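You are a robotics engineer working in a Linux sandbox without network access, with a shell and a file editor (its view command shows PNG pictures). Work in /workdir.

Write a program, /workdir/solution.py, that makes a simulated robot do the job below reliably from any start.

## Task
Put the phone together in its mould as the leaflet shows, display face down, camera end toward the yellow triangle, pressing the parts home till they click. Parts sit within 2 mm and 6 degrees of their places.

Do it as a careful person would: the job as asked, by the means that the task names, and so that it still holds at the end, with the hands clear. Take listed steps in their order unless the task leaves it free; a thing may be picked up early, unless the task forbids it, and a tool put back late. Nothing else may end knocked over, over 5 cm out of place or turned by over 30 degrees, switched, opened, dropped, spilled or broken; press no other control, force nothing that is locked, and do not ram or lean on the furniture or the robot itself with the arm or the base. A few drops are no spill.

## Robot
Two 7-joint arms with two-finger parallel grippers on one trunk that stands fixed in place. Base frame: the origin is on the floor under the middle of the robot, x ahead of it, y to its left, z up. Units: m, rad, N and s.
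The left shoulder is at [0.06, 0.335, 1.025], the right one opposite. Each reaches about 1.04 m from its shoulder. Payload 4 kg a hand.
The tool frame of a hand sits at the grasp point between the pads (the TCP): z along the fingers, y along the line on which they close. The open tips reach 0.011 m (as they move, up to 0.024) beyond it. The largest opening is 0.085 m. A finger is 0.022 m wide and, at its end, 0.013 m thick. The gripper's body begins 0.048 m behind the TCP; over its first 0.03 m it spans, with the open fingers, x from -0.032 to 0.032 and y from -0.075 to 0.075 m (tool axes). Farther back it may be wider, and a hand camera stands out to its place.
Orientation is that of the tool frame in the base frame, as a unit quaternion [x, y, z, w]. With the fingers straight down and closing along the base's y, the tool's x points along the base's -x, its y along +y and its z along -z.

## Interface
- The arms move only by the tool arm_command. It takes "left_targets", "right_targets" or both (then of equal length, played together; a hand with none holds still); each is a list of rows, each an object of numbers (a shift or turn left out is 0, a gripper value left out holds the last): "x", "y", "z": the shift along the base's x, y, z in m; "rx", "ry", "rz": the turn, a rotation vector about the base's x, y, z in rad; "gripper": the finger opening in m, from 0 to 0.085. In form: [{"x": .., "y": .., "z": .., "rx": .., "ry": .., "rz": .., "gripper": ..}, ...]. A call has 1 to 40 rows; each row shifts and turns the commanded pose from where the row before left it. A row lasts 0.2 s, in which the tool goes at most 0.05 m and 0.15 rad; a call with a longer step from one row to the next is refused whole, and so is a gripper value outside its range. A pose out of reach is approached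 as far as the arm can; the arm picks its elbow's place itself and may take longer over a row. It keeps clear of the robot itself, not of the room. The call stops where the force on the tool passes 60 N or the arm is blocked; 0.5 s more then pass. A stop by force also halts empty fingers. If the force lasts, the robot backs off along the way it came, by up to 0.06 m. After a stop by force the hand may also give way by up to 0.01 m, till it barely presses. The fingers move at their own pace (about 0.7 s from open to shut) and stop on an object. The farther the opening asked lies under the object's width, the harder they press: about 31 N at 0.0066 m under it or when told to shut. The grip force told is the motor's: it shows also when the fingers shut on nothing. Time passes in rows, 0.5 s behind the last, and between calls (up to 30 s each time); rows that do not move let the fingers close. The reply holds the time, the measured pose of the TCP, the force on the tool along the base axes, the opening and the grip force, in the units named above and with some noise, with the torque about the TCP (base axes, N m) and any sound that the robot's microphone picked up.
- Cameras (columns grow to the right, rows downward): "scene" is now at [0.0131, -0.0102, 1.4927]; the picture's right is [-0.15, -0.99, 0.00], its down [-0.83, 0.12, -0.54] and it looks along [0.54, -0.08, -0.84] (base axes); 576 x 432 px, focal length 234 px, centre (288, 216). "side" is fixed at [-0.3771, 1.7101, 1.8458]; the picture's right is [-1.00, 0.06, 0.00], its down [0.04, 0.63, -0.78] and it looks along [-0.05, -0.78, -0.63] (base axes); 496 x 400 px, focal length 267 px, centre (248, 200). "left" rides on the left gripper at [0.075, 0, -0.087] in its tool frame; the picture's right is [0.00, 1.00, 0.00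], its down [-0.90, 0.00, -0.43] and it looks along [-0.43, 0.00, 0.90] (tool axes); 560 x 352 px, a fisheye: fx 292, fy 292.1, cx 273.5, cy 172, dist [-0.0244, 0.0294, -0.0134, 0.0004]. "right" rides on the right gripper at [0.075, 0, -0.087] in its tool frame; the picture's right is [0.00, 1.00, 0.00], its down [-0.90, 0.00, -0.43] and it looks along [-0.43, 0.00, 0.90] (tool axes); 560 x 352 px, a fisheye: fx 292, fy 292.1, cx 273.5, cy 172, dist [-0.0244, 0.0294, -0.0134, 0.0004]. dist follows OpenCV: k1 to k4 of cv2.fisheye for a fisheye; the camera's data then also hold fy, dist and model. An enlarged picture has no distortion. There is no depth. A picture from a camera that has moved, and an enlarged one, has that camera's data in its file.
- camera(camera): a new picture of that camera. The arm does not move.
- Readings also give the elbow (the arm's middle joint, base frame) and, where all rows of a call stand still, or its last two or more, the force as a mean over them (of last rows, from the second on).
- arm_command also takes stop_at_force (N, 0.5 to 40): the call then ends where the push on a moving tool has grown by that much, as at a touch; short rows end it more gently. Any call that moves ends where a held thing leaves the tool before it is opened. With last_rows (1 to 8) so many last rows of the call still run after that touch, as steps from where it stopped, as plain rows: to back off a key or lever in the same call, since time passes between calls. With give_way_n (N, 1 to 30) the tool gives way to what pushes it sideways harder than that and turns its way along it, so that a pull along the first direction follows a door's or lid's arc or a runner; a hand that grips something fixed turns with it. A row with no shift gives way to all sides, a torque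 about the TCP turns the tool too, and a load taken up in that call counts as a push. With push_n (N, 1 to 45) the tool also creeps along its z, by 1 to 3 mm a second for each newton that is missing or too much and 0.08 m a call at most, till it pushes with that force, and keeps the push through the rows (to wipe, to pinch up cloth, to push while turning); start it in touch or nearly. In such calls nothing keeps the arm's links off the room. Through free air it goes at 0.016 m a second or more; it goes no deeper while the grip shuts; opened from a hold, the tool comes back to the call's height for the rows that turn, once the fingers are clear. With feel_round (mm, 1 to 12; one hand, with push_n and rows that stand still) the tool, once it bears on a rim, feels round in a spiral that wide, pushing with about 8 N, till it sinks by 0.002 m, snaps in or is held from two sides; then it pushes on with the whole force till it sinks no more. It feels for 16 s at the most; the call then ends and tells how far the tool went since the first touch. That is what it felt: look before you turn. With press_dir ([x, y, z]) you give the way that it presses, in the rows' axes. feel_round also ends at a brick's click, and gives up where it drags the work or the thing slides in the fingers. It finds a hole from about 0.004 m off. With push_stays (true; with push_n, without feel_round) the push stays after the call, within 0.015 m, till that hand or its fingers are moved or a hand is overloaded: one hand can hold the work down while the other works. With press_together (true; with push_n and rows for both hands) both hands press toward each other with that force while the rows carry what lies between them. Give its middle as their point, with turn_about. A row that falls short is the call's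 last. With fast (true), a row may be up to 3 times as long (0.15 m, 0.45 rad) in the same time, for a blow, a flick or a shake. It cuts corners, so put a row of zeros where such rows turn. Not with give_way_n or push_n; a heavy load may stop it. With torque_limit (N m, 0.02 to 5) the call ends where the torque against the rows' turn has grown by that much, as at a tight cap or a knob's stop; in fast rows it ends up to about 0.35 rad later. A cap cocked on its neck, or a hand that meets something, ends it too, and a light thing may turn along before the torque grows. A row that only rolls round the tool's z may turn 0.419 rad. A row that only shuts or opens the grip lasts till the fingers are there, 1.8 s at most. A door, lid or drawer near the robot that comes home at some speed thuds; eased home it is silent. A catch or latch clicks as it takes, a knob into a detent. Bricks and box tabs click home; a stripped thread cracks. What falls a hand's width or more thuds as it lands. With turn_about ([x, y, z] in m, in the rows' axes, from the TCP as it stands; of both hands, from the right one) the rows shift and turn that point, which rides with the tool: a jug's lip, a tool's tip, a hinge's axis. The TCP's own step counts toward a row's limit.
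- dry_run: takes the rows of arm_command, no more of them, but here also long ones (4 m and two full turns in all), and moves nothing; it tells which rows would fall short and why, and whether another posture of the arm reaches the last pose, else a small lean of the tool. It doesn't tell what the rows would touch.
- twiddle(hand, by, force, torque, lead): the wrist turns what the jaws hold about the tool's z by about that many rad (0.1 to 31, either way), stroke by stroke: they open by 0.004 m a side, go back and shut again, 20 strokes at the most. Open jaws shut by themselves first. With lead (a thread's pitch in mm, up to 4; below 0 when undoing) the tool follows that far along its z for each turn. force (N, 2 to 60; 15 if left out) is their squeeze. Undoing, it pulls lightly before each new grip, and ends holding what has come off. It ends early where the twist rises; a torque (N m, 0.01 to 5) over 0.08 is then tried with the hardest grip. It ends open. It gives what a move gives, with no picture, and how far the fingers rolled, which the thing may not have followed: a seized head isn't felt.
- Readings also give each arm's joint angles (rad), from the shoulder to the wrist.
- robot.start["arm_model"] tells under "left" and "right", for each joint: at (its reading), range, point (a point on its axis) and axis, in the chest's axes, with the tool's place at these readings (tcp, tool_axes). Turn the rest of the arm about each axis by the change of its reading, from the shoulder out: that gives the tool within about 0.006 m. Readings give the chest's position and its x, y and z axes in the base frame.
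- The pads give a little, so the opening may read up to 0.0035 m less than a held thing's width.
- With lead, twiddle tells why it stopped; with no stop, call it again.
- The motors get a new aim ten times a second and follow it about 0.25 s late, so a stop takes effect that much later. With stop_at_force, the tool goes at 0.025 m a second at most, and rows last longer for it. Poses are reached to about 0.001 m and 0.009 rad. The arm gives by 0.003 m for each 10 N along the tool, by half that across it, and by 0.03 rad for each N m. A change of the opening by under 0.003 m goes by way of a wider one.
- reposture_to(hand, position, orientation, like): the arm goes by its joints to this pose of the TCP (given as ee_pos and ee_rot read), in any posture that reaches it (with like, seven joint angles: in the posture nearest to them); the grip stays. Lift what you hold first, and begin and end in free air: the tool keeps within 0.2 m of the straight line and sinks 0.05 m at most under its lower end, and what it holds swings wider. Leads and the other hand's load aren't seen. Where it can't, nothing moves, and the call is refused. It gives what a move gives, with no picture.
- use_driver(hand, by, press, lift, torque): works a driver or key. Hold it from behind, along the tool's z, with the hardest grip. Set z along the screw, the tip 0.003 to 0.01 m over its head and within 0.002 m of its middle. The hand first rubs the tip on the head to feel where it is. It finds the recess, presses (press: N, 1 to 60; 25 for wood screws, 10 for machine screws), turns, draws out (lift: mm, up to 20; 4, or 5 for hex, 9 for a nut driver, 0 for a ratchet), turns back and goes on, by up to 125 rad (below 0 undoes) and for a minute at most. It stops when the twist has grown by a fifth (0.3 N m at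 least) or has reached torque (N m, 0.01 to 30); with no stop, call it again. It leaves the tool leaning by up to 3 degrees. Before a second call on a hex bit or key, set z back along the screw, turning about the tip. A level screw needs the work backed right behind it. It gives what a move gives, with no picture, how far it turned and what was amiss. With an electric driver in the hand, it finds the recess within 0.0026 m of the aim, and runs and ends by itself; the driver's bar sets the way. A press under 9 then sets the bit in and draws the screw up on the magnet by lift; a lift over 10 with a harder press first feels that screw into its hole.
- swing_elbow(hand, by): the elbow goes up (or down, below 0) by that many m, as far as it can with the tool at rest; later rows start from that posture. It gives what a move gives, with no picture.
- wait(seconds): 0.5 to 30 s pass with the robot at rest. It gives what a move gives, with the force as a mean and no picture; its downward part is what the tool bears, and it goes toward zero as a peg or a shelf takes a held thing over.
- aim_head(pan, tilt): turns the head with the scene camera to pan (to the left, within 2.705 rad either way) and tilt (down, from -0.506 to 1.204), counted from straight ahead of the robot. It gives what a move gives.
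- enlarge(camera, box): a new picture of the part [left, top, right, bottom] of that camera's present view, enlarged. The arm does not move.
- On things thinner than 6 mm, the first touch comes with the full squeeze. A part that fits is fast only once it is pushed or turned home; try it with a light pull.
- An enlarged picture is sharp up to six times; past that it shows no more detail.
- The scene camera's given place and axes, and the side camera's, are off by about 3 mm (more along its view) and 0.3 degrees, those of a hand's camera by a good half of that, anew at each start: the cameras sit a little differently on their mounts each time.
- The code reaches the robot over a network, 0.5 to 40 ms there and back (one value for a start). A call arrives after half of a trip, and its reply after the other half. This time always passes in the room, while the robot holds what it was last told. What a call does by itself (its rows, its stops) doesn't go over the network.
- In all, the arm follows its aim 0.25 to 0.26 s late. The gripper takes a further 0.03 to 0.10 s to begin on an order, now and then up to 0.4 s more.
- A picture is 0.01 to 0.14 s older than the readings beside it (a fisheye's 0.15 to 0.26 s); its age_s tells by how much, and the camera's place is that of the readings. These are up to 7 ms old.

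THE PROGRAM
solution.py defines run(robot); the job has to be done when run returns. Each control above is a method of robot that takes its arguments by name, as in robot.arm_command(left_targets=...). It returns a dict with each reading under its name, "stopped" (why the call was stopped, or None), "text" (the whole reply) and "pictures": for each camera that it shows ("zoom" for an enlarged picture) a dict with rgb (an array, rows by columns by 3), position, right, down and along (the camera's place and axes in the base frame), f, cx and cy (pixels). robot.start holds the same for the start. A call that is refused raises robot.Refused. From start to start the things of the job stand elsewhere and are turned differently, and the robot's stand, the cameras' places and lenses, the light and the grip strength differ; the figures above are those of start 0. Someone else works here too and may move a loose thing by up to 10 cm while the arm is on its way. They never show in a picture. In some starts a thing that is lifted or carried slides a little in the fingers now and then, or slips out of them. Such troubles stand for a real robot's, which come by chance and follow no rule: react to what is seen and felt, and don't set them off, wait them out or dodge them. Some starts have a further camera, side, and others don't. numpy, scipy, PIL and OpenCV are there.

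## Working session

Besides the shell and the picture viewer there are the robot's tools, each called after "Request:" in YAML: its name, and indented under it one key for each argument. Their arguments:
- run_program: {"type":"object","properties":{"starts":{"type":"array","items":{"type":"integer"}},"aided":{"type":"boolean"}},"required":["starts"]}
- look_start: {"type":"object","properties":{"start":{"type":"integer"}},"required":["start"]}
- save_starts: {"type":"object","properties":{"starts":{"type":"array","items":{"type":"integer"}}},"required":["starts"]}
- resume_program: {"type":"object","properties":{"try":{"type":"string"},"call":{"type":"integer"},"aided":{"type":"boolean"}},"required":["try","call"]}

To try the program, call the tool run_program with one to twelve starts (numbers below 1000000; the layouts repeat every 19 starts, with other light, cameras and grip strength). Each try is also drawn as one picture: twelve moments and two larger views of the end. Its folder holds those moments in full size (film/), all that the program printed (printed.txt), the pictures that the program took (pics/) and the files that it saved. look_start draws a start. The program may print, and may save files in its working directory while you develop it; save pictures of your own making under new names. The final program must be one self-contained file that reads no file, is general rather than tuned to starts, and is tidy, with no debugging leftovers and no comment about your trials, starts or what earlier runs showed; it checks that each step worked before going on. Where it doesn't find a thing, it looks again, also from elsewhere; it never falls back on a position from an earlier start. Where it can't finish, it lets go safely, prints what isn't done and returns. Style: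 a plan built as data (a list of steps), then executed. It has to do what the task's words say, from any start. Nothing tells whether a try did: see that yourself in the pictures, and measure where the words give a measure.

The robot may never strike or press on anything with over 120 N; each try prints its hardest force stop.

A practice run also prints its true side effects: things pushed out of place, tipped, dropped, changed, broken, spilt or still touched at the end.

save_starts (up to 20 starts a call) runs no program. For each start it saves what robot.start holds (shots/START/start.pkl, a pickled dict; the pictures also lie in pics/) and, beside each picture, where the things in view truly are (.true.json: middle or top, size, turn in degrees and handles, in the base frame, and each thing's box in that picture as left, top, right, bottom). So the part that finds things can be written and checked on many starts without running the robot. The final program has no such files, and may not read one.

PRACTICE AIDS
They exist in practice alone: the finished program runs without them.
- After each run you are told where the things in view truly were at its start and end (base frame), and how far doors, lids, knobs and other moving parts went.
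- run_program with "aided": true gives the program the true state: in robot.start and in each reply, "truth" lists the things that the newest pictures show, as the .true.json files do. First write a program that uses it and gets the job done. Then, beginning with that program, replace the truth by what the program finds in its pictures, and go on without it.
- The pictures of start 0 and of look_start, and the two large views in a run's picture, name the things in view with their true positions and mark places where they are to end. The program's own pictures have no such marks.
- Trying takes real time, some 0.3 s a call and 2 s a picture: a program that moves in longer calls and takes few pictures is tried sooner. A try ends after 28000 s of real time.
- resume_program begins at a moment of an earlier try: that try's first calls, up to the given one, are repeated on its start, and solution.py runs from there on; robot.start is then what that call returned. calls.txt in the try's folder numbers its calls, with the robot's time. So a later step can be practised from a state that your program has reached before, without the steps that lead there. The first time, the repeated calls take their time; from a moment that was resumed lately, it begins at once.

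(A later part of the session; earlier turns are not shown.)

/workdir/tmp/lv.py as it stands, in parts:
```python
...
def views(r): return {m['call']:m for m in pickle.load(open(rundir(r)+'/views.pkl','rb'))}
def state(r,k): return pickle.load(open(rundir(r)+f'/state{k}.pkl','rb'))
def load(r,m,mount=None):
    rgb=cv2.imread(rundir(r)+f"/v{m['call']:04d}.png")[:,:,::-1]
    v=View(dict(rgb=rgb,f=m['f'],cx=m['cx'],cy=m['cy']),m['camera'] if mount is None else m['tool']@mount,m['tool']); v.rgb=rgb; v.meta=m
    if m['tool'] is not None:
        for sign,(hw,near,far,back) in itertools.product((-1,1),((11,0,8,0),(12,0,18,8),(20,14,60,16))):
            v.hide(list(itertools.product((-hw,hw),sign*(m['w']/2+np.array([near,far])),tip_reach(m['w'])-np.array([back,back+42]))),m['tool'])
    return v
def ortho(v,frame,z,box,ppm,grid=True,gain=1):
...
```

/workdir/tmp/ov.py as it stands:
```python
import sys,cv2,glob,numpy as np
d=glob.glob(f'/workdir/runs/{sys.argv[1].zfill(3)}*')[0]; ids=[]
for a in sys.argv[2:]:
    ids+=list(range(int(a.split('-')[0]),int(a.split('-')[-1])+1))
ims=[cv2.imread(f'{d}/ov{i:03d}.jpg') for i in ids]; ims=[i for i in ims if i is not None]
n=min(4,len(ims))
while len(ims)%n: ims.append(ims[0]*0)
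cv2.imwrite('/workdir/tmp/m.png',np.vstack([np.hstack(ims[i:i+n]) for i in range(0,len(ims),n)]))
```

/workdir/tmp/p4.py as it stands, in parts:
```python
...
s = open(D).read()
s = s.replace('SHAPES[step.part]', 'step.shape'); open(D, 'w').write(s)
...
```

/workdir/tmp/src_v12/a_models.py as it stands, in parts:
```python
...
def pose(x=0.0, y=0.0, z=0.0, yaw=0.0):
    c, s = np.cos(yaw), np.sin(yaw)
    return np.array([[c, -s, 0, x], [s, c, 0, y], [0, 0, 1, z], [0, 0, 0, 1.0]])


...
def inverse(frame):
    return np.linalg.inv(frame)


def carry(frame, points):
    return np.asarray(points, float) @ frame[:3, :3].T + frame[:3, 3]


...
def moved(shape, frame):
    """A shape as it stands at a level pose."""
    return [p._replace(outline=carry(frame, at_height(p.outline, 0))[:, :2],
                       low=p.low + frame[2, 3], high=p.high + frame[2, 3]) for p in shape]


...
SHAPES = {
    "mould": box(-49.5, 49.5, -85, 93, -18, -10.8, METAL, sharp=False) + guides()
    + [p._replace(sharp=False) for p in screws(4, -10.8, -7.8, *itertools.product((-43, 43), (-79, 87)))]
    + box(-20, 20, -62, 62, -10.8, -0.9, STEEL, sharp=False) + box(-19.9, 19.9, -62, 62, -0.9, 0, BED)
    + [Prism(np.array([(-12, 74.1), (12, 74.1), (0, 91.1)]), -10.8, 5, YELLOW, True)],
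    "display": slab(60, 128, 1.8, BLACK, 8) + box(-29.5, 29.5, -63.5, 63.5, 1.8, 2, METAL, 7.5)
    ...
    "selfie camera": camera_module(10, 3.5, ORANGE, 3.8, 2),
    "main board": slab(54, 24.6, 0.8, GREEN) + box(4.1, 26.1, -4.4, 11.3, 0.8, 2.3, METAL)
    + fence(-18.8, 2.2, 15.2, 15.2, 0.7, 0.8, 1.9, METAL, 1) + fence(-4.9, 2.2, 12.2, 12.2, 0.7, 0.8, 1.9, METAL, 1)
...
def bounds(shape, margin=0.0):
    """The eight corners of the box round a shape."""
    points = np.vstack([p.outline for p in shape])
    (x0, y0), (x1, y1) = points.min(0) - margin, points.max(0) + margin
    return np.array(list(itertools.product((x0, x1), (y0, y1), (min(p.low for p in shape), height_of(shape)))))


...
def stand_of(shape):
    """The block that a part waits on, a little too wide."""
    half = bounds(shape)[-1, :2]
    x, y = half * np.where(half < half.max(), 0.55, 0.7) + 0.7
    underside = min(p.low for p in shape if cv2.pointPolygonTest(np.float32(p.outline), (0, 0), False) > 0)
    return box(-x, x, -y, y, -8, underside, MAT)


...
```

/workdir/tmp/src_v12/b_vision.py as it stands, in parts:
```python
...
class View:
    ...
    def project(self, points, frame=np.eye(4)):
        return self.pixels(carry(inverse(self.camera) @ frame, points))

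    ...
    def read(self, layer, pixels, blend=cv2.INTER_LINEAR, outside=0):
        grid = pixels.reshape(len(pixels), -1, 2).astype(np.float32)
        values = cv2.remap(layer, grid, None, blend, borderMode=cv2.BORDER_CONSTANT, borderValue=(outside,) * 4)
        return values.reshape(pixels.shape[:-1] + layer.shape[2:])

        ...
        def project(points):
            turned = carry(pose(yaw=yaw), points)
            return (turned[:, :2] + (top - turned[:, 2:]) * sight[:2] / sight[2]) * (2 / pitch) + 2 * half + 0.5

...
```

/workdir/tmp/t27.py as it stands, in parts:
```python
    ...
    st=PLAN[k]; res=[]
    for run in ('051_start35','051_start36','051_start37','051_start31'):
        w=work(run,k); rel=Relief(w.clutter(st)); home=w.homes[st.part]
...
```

```bash
cd /workdir && cat > tmp/t29.py <<'EOF'
exec(open('/workdir/tmp/lv.py').read())
r='053_start16'; V=views(r); s=state(r,1); M=s['moulds']['left']
ims=[]
for c in [c for c in V if 170<=c<=190][:6]:
    m=V[c]; print(c,m['f'],carry(inverse(M),m['camera'][:3,3]))
c=[c for c in V if 170<=c<=190]
for k in (c[0],c[1],c[-1]):
    v=load(r,V[k]); im=ortho(v,M,-5,(-150,-20,-110,40),4,grid=False,gain=1.2)
    st=moved(stand_of(SHAPES['middle frame']),pose(-116.13,-29.47,-5,np.radians(0.92)))[0].outline
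    cv2.polylines(im,[np.int32(np.c_[(st[:,0]+150)*4,(40-st[:,1])*4])],True,(0,0,255),1)
    ims.append(im)
cv2.imwrite('/workdir/tmp/m.png',np.hstack(ims))
EOF
rm -f tmp/m.png; python3 tmp/t29.py
```

```text
174 561.3 [ -63.78 -133.58  241.03]
177 386.3 [ -6.9  -53.87 148.19]
181 526.6 [-70.76 -91.32 129.33]
185 383.2 [ -9.25 -56.07 154.92]
189 524.0 [-70.37 -93.31 134.93]
```

View /workdir/tmp/m.png

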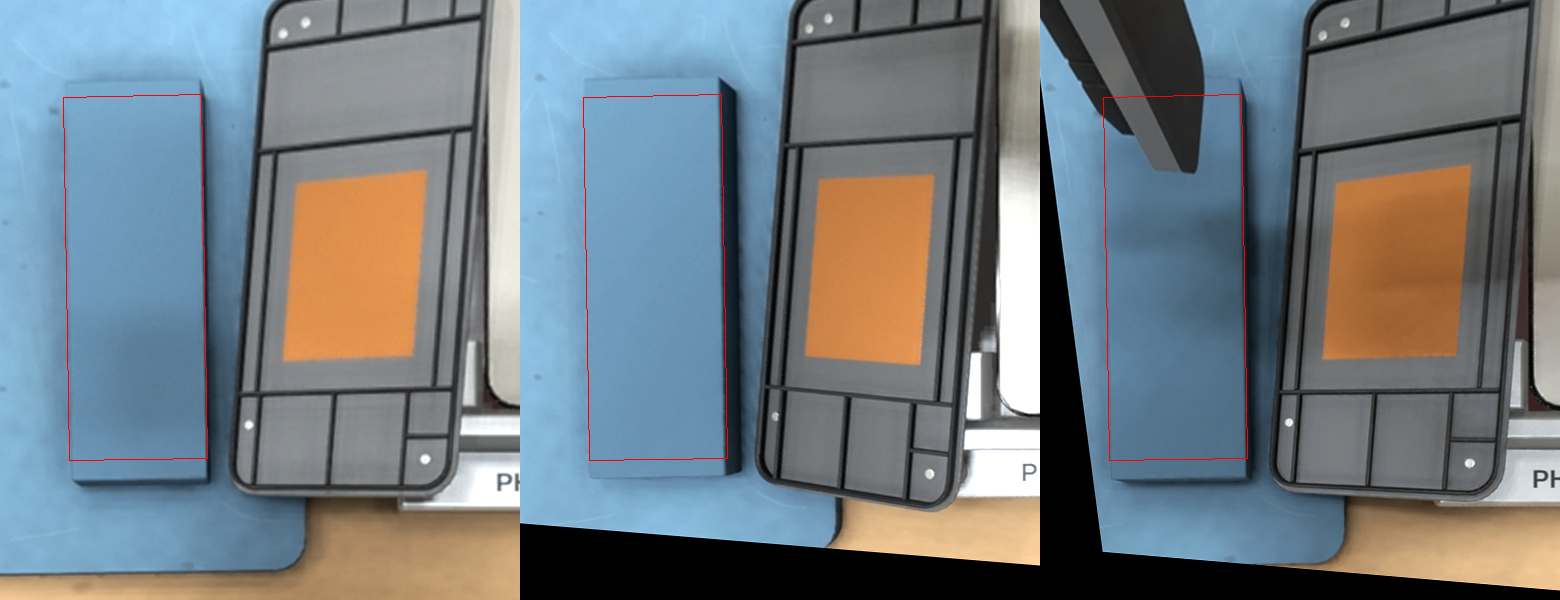

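```bash
cd /workdir && cat > tmp/t29.py <<'EOF'
exec(open('/workdir/tmp/lv.py').read())
ims=[]
def show(r,k,name,calls,hand='left'):
    V=views(r); s=state(r,k); M=s['moulds'][hand]; H=s['homes'][name]; best=None
    for c,m in V.items():
        if not calls[0]<=c<=calls[1] or m['tool'] is None: continue
        v=load(r,m); px=v.project(bounds(SHAPES[name],-8),M@H)
        if px.min()>0 and px.max()<560: best=v; break
    if best is None: print('none',name); return
    im=ortho(best,M@H,0,(-45,45,-75,75),4,grid=False,gain=1.2); st=stand_of(SHAPES[name])[0].outline
    cv2.polylines(im,[np.int32(np.c_[(st[:,0]+45)*4,(75-st[:,1])*4])],True,(0,0,255),1); cv2.putText(im,name,(3,14),0,0.5,(255,255,255)); ims.append(im)
show('053_start0',0,'display',(222,600))
s=state('051_start37',12)['calls']; show('051_start37',12,'battery',(s+22,s+500)); show('051_start37',12,'main board',(s+22,s+500))
cv2.imwrite('/workdir/tmp/m1.png',np.hstack(ims))
EOF
rm -f tmp/m.png tmp/m1.png; python3 tmp/t29.py; python3 tmp/ov.py 053_start0 90 92 94 96 98 100
```

```text
(no output)
```

View /workdir/tmp/m1.png

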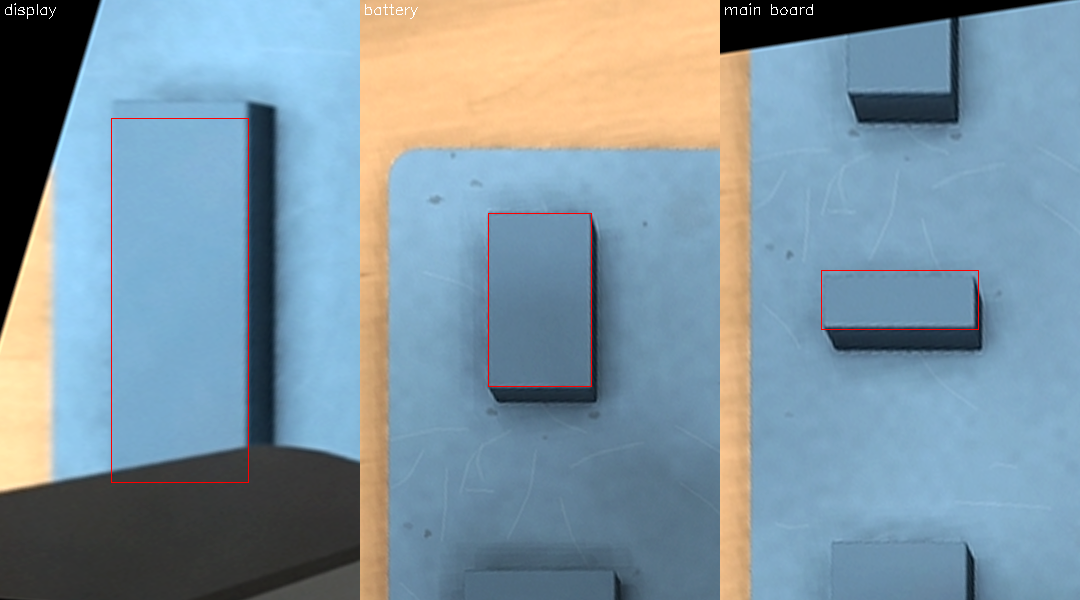

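View /workdir/tmp/m.png

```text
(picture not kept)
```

```bash
cd /workdir && cat src/b_vision.py
```

```text
# ------------------------------------------------------------------ seeing

Fit = namedtuple("Fit", "pose support")
Edges = namedtuple("Edges", "points tangents contrast")
TONES = np.array([[1 / 3, 1 / 3, 1 / 3], [0.9, 0, -0.9], [-0.6, 1.2, -0.6]], np.float32)


def tones(rgb):
    """Brightness and two hues on a log scale, where a change of light only adds a constant."""
    return np.log(np.asarray(rgb, np.float32) + 25) @ TONES.T


def fill(canvas, pixels, value):
    corners = np.round(np.clip(pixels, -1e5, 1e5) * 16).astype(np.int32)
    cv2.fillConvexPoly(canvas, cv2.convexHull(corners), value, cv2.LINE_8, 4)


def paint(shape, project, size):
    """Draw a shape seen from above, layer by layer. Gives a picture of face numbers and the faces' tones."""
    faces = np.zeros(size, np.int32)
    levels = sorted({z for p in shape for z in (p.low, p.high)})
    for low, high in zip(levels, levels[1:]):
        layer = [(k, p, project(at_height(p.outline, high))) for k, p in enumerate(shape) if p.low <= low < p.high]
        for k, p, top in layer:
            fill(faces, np.vstack([project(at_height(p.outline, low)), top]), 2 * k + 1)
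        for k, p, top in layer:
            if p.high == high:
                fill(faces, top, 2 * k + 2)
    colours = [(0, 0, 0)] + [np.multiply(p.colour, shading) for p in shape for shading in (0.6, 1)]
    return faces, tones(colours)


class View:
    """An enlarged picture with the pose of its camera, and the pixels that the fingers hide."""

    def __init__(self, picture, camera, tool=None):
        self.image = tones(picture["rgb"])
        self.f, self.centre = picture["f"], np.array([picture["cx"], picture["cy"]])
        self.camera, self.tool = camera, tool
        self.hidden = np.zeros(self.image.shape[:2], np.uint8)
        self.blur = self.slopes = None

    def pixels(self, seen):
        return self.f * seen[..., :2] / np.maximum(seen[..., 2:], 1) + self.centre

    def project(self, points, frame=np.eye(4)):
        return self.pixels(carry(inverse(self.camera) @ frame, points))

    def scale(self, frame):
        """Pixels to the millimetre at a frame's origin."""
        return self.f / max(carry(inverse(self.camera), frame[:3, 3])[2], 1)

    def hide(self, points, frame):
        fill(self.hidden, self.project(points, frame), 1)

    def read(self, layer, pixels, blend=cv2.INTER_LINEAR, outside=0):
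        grid = pixels.reshape(len(pixels), -1, 2).astype(np.float32)
        values = cv2.remap(layer, grid, None, blend, borderMode=cv2.BORDER_CONSTANT, borderValue=(outside,) * 4)
        return values.reshape(pixels.shape[:-1] + layer.shape[2:])

    def shows(self, pixels):
        return self.read(self.hidden, pixels, cv2.INTER_NEAREST, outside=1) == 0

    def steps(self, pixels, normals, contrast, blur):
        """How strong an edge of the expected direction and contrast is at these pixels (last axis: edge)."""
        blur = round(max(float(blur), 1.0), 1)
        if blur != self.blur:
            soft = cv2.GaussianBlur(self.image, (0, 0), blur) * (blur * 2.5 / 8)
            self.blur, self.slopes = blur, [cv2.Sobel(soft, cv2.CV_32F, *order) for order in ((1, 0), (0, 1))]
        du, dv = (self.read(layer, pixels) for layer in self.slopes)
        nu, nv = normals[:, :1].astype(np.float32), normals[:, 1:].astype(np.float32)
        across, along = du * nu + dv * nv, dv * nu - du * nv
        signed = np.einsum("...k,...k->...", across, contrast.astype(np.float32))
        strength = np.where(contrast.any(1), signed, 0.6 * np.linalg.norm(across, axis=-1))
        return strength - 0.4 * np.linalg.norm(along, axis=-1)


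def edge_pixels(view, edges, seen):
    """Where edges fall in a picture when their shape stands at `seen` in the camera's frame, and their normals."""
    pixels = view.pixels(carry(seen, edges.points))
    run = view.pixels(carry(seen, edges.points + 0.1 * edges.tangents)) - pixels
    run /= np.maximum(np.linalg.norm(run, axis=1, keepdims=True), 1e-9)
    return pixels, run[:, ::-1] * (-1, 1)


def visible_edges(view, shape, frame, around=()):
    """Sample the edges of a shape that the view should show. `around` hides some and backs others."""
    spacing = np.clip(radius_of(shape) / 30, 0.45, 1.6)
    scene = list(shape) + list(around)
    faces, colours = paint(scene, lambda points: view.project(points, frame), view.hidden.shape)
    samples = []
    for k, prism in enumerate(shape):
        sides = np.roll(prism.outline, -1, 0) - prism.outline
        lengths = np.hypot(*sides.T)
        ends, count = np.cumsum(lengths), max(int(lengths.sum() / spacing), 8) * prism.sharp
        for run in (np.arange(count) + 0.5) * ends[-1] / max(count, 1):
            n = np.searchsorted(ends, run)
            point = prism.outline[n] + sides[n] * (1 + (run - ends[n]) / lengths[n])
            samples += [(*point, z, *sides[n] / lengths[n], 0, k, z == prism.high) for z in (prism.low, prism.high)]
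    samples = np.array(samples)
    edges, owner, top = Edges(samples[:, :3], samples[:, 3:6], None), samples[:, 6], samples[:, 7] > 0
    pixels, normals = edge_pixels(view, edges, inverse(view.camera) @ frame)
    inner, outer = (view.read(faces.astype(np.float32), pixels + side * normals, cv2.INTER_NEAREST).astype(int)
                    for side in (-2, 2))
    owned = np.where(top, inner == 2 * owner + 2, (inner == 2 * owner + 1) | (inner == 2 * owner + 2))
    eye = carry(inverse(frame), view.camera[:3, 3]) - edges.points
    facing = np.cross(eye, edges.tangents)[:, 2] > 0
    step = colours[outer] - colours[inner]
    size = np.linalg.norm(step, axis=1)
    known = np.array([False] + [p.colour != MIRROR for p in scene for _ in range(2)])
    known = known[inner] & known[outer]
    keep = (owned & (top | facing) & ((outer == 0) | (size > 0.25) | (top & ~known)) & (outer != inner)
            & view.shows(pixels - 4 * normals) & view.shows(pixels + 4 * normals))
    contrast = step / np.maximum(size, 1e-6)[:, None] * known[:, None]
    return Edges(edges.points[keep], edges.tangents[keep], contrast[keep])


def shaken(frame, vector, radius):
    """Move a frame in its own axes; turns are given as the travel at that radius."""
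    return frame @ rigid(vector[:3], np.divide(vector[3:], radius))


def sweep(views, shape, frame, spans, around=(), grain=0.4):
    """Try all poses within `spans` (three shifts, three turns) of a frame for the one whose edges show best."""
    edges = [visible_edges(view, shape, frame, around) for view in views]
    thinning = 1 + sum(len(e.points) for e in edges) // 240
    seeing = [(view, Edges(*(column[::thinning] for column in e)))
              for view, e in zip(views, edges) if len(e.points) >= 12]
    radius = radius_of(shape)
    levers = np.append(np.minimum(1.5 * bounds(shape)[-1, 1::-1] / radius, 1), 1)
    grids = [np.linspace(-span, span, 1 + 2 * int(np.ceil(span / step - 0.01)))
             for span, step in zip(spans, grain * np.append((1, 1, 1), 1.75 / levers))]
    shifts = np.array(list(itertools.product(*grids[:3])))
    best, toll = (-np.inf, frame), 1.2 / grain / max(sum(len(sample.points) for _, sample in seeing), 12)
    for turn in itertools.product(*grids[3:]):
        scores = -toll * (np.linalg.norm(shifts, axis=1) + np.linalg.norm(turn * levers))
        for view, sample in seeing:
            start = inverse(view.camera) @ frame
            seen = shaken(start, (0, 0, 0, *turn), radius)
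            pixels = view.pixels(carry(seen, sample.points) + (shifts @ start[:3, :3].T)[:, None])
            normals = edge_pixels(view, sample, seen)[1]
            steps = view.steps(pixels, normals, sample.contrast, 0.75 * grain * view.scale(frame))
            scores = scores + np.tanh(steps / 0.3).clip(-0.3).mean(1) / len(seeing)
        if scores.max() > best[0]:
            best = (scores.max(), shaken(frame, (*shifts[scores.argmax()], *turn), radius))
    return best[1]


def top_samples(shape, blur):
    """Points spread over the top of a shape, with its tones there as a blurred picture shows them."""
    pitch = radius_of(shape) / 60
    faces, colours = paint(shape, lambda points: points[:, :2] / pitch + 64, (129, 129))
    inside = cv2.erode(np.uint8(faces > 0), np.ones((1 + 2 * int(blur / pitch),) * 2))
    rows, columns = 4 * np.argwhere(inside[::4, ::4]).T
    soft, share = (cv2.GaussianBlur(np.float32(layer), (0, 0), blur / pitch)[rows, columns]
                   for layer in (colours[faces] * (faces > 0)[..., None], faces > 0))
    heights = np.array([p.high for p in shape])[(faces[rows, columns] - 1) // 2]
    return np.column_stack([(columns - 64) * pitch, (rows - 64) * pitch, heights]), soft / share[:, None]


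def hunt(views, shape, frame, spans):
    """Breed poses within about `spans` (three shifts, three angles) of a frame, to match colours and edges best."""
    random, radius = np.random.default_rng(0), radius_of(shape)
    levers = np.append((1, 1, 0.6), np.append(0.6 * bounds(shape)[-1, 1::-1], radius))
    tries, best = random.uniform(-1, 1, (4000, 6)) * spans, frame
    for grain in np.geomspace(np.sqrt(radius) / 2.2, 0.5, 12):
        turns, scores = Rotation.from_rotvec(tries[:, 3:]).as_matrix(), 0
        points, expected = top_samples(shape, 0.6 * grain)
        for view in views:
            start, edges = inverse(view.camera) @ frame, visible_edges(view, shape, best)
            edges = Edges(*(column[::1 + len(edges.points) // 160] for column in edges))
            tops, rims = (view.pixels(carry(start, samples @ turns.transpose(0, 2, 1) + tries[:, None, :3]))
                          for samples in (points, edges.points))
            soft = cv2.GaussianBlur(view.image, (0, 0), 0.6 * grain * view.scale(frame))
            cast = np.median(view.read(soft, view.project(points, best)) - expected, axis=0)
            misfit = ((view.read(soft, tops) - expected - cast) ** 2).sum(-1)
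            scores = scores + np.where(view.shows(tops), 1 / (1 + misfit / 0.06), 0.5).mean(1)
            if len(edges.points) >= 12:
                normals = edge_pixels(view, edges, inverse(view.camera) @ best)[1]
                steps = view.steps(rims, normals, edges.contrast, 0.6 * grain * view.scale(frame))
                scores = scores + np.tanh(steps / 0.3).clip(-0.3).mean(1)
        elite = tries[np.argsort(-scores)[:40]]
        best = frame @ rigid(elite[0, :3], elite[0, 3:])
        mother, father, other = elite[random.integers(40, size=(3, 600))]
        tries = np.vstack([elite, mother + 0.5 * (father - other) + random.normal(0, 0.3 * grain, (600, 6)) / levers])
    return best


def match_edges(view, edges, seen, reach):
    """For each edge sample, the pixel of the best edge within reach, its normal and how far to trust it."""
    scale = view.f / seen[2, 3]
    pixels, normals = edge_pixels(view, edges, seen)
    span = max(reach * scale, 2.0)
    ladder = np.linspace(-span, span, 21)
    steps = view.steps(pixels + ladder[:, None, None] * normals, normals, edges.contrast, 0.12 * scale)
    middle = steps[1:-1]
    peaks = np.where((middle >= steps[:-2]) & (middle > steps[2:]), middle, 0)
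    rung = (np.tanh(peaks / 0.6) * (1 - 0.5 * (ladder[1:-1, None] / span) ** 2)).argmax(0)
    column = np.arange(len(pixels))
    before, peak, after = (steps[rung + k, column] for k in range(3))
    fraction = np.clip(0.5 * (before - after) / np.minimum(before - 2 * peak + after, -1e-6), -0.5, 0.5)
    offset = ladder[rung + 1] + fraction * (ladder[1] - ladder[0])
    trust = np.clip((peaks[rung, column] - 0.04) / 0.2, 0, 1) * np.where(edges.contrast.any(1), 1, 0.6)
    return pixels + offset[:, None] * normals, normals / scale, trust


def align(views, edges, seen_at, slack, reaches=(1.0, 0.7, 0.5, 0.4)):
    """Find the numbers for which seen_at(numbers), a shape's pose in each camera, lays its edges on the pictures'.

    `slack` is how far each number is expected to lie from zero. Gives them and the share of edges that agree.
    """
    numbers, slack = np.zeros(len(slack)), np.maximum(slack, 1e-4)
    if sum(len(e.points) for e in edges) < 12:
        return numbers, 0.0
    pairs = [k for k, e in enumerate(edges) if len(e.points)]
    for reach in reaches:
        seen = seen_at(numbers)
        matches = [match_edges(views[k], edges[k], seen[k], reach) for k in pairs]
        trust = np.concatenate([match[2] for match in matches])

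        def misses(values):
            frames = seen_at(values)
            return np.concatenate([((views[k].pixels(carry(frames[k], edges[k].points)) - found) * normals).sum(1)
                                   for k, (found, normals, _) in zip(pairs, matches)])

        now = misses(numbers)
        slopes = np.column_stack([(misses(numbers + nudge) - now) / 1e-3 for nudge in 1e-3 * np.eye(len(numbers))])
        change = np.zeros(len(numbers))
        for _ in range(5):
            weights = trust / (1 + ((now + slopes @ change) / (0.35 * reach)) ** 2) / 0.35 ** 2
            change = np.linalg.solve(slopes.T * weights @ slopes + np.diag(slack ** -2.0),
                                     -slopes.T @ (weights * now) - numbers / slack ** 2)
        numbers = numbers + change
    agree = (np.abs(misses(numbers)) < 0.3) & (trust > 0.15)
    return numbers, agree.mean()


def refine(views, shape, frame, slack, around=()):
    """Fit a shape's pose to one view or more, starting within a millimetre of it."""
    radius = radius_of(shape)
    edges = [visible_edges(view, shape, frame, around) for view in views]
    to_cameras = [inverse(view.camera) for view in views]
    numbers, support = align(views, edges, lambda v: [c @ shaken(frame, v, radius) for c in to_cameras], slack)
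    return Fit(shaken(frame, numbers, radius), support)


def candidates(view, shape, centre, span, yaws, ground=MAT, count=1):
    """Search a level square round `centre` for a shape on a plain ground. Gives (score, pose), best first."""
    radius, top = radius_of(shape), height_of(shape)
    pitch = max(np.sqrt(radius) / 4.5, 1 / view.scale(pose(*centre)))
    rim = int(round(np.clip(radius / 3, 3, 6) / pitch))
    border = cv2.getStructuringElement(cv2.MORPH_ELLIPSE, (2 * rim + 1,) * 2)
    half = int(np.ceil((radius + top) / pitch)) + rim + 1
    ticks = np.arange(-int(span / pitch) - half, int(span / pitch) + half + 1) * pitch
    plane = np.stack(np.broadcast_arrays(ticks[None] + centre[0], ticks[:, None] + centre[1], centre[2] + top), -1)
    pixels = view.project(plane)
    soft = cv2.GaussianBlur(view.image, (0, 0), 0.5 * pitch * view.scale(pose(*centre)))
    emphasis = np.float32((0.4, 0.3, 2) if is_glossy(shape) else (0.7, 1, 1))
    shown = view.shows(pixels)
    image = np.where(shown[..., None], view.read(soft, pixels), tones(ground)) * emphasis
    power = (image ** 2).sum(-1)
    sight = np.add(centre, (0, 0, top)) - view.camera[:3, 3]
    best = np.full((len(ticks) - 2 * half,) * 2, -np.inf)
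    best_yaw = np.zeros(best.shape)
    for yaw in yaws:
        def project(points):
            turned = carry(pose(yaw=yaw), points)
            return (turned[:, :2] + (top - turned[:, 2:]) * sight[:2] / sight[2]) * (2 / pitch) + 2 * half + 0.5

        faces, colours = paint(shape, project, (4 * half + 2,) * 2)
        colours[0] = tones(ground)
        template = cv2.GaussianBlur(cv2.resize(colours[faces], None, fx=0.5, fy=0.5, interpolation=cv2.INTER_AREA),
                                    (0, 0), 0.6) * emphasis
        mask = cv2.dilate((faces[::2, ::2] > 0).astype(np.float32), border)
        mask /= mask.sum()
        template -= np.tensordot(mask, template, 2)
        variance = (mask * (template ** 2).sum(-1)).sum()
        means = [cv2.matchTemplate(np.ascontiguousarray(image[..., k]), mask, cv2.TM_CCORR) for k in range(3)]
        spread = cv2.matchTemplate(power, mask, cv2.TM_CCORR) - sum(mean ** 2 for mean in means)
        score = 2 * cv2.matchTemplate(image, template * mask[..., None], cv2.TM_CCORR) / (variance + spread.clip(0))
        best_yaw[score > best] = yaw
        best = np.maximum(best, score)
    found = []
    for _ in range(count):
        row, column = np.unravel_index(best.argmax(), best.shape)
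        place = pose(*plane[row + half, column + half, :2], centre[2], best_yaw[row, column])
        found.append((float(best[row, column]), place))
        cv2.circle(best, (int(column), int(row)), int(radius / pitch), -np.inf, -1)
    return found


def yaw_range(shape, middle, span):
    step = min(2.2 / radius_of(shape), np.radians(12))
    return middle + np.linspace(-span, span, 1 + 2 * int(np.ceil(span / step)))
```

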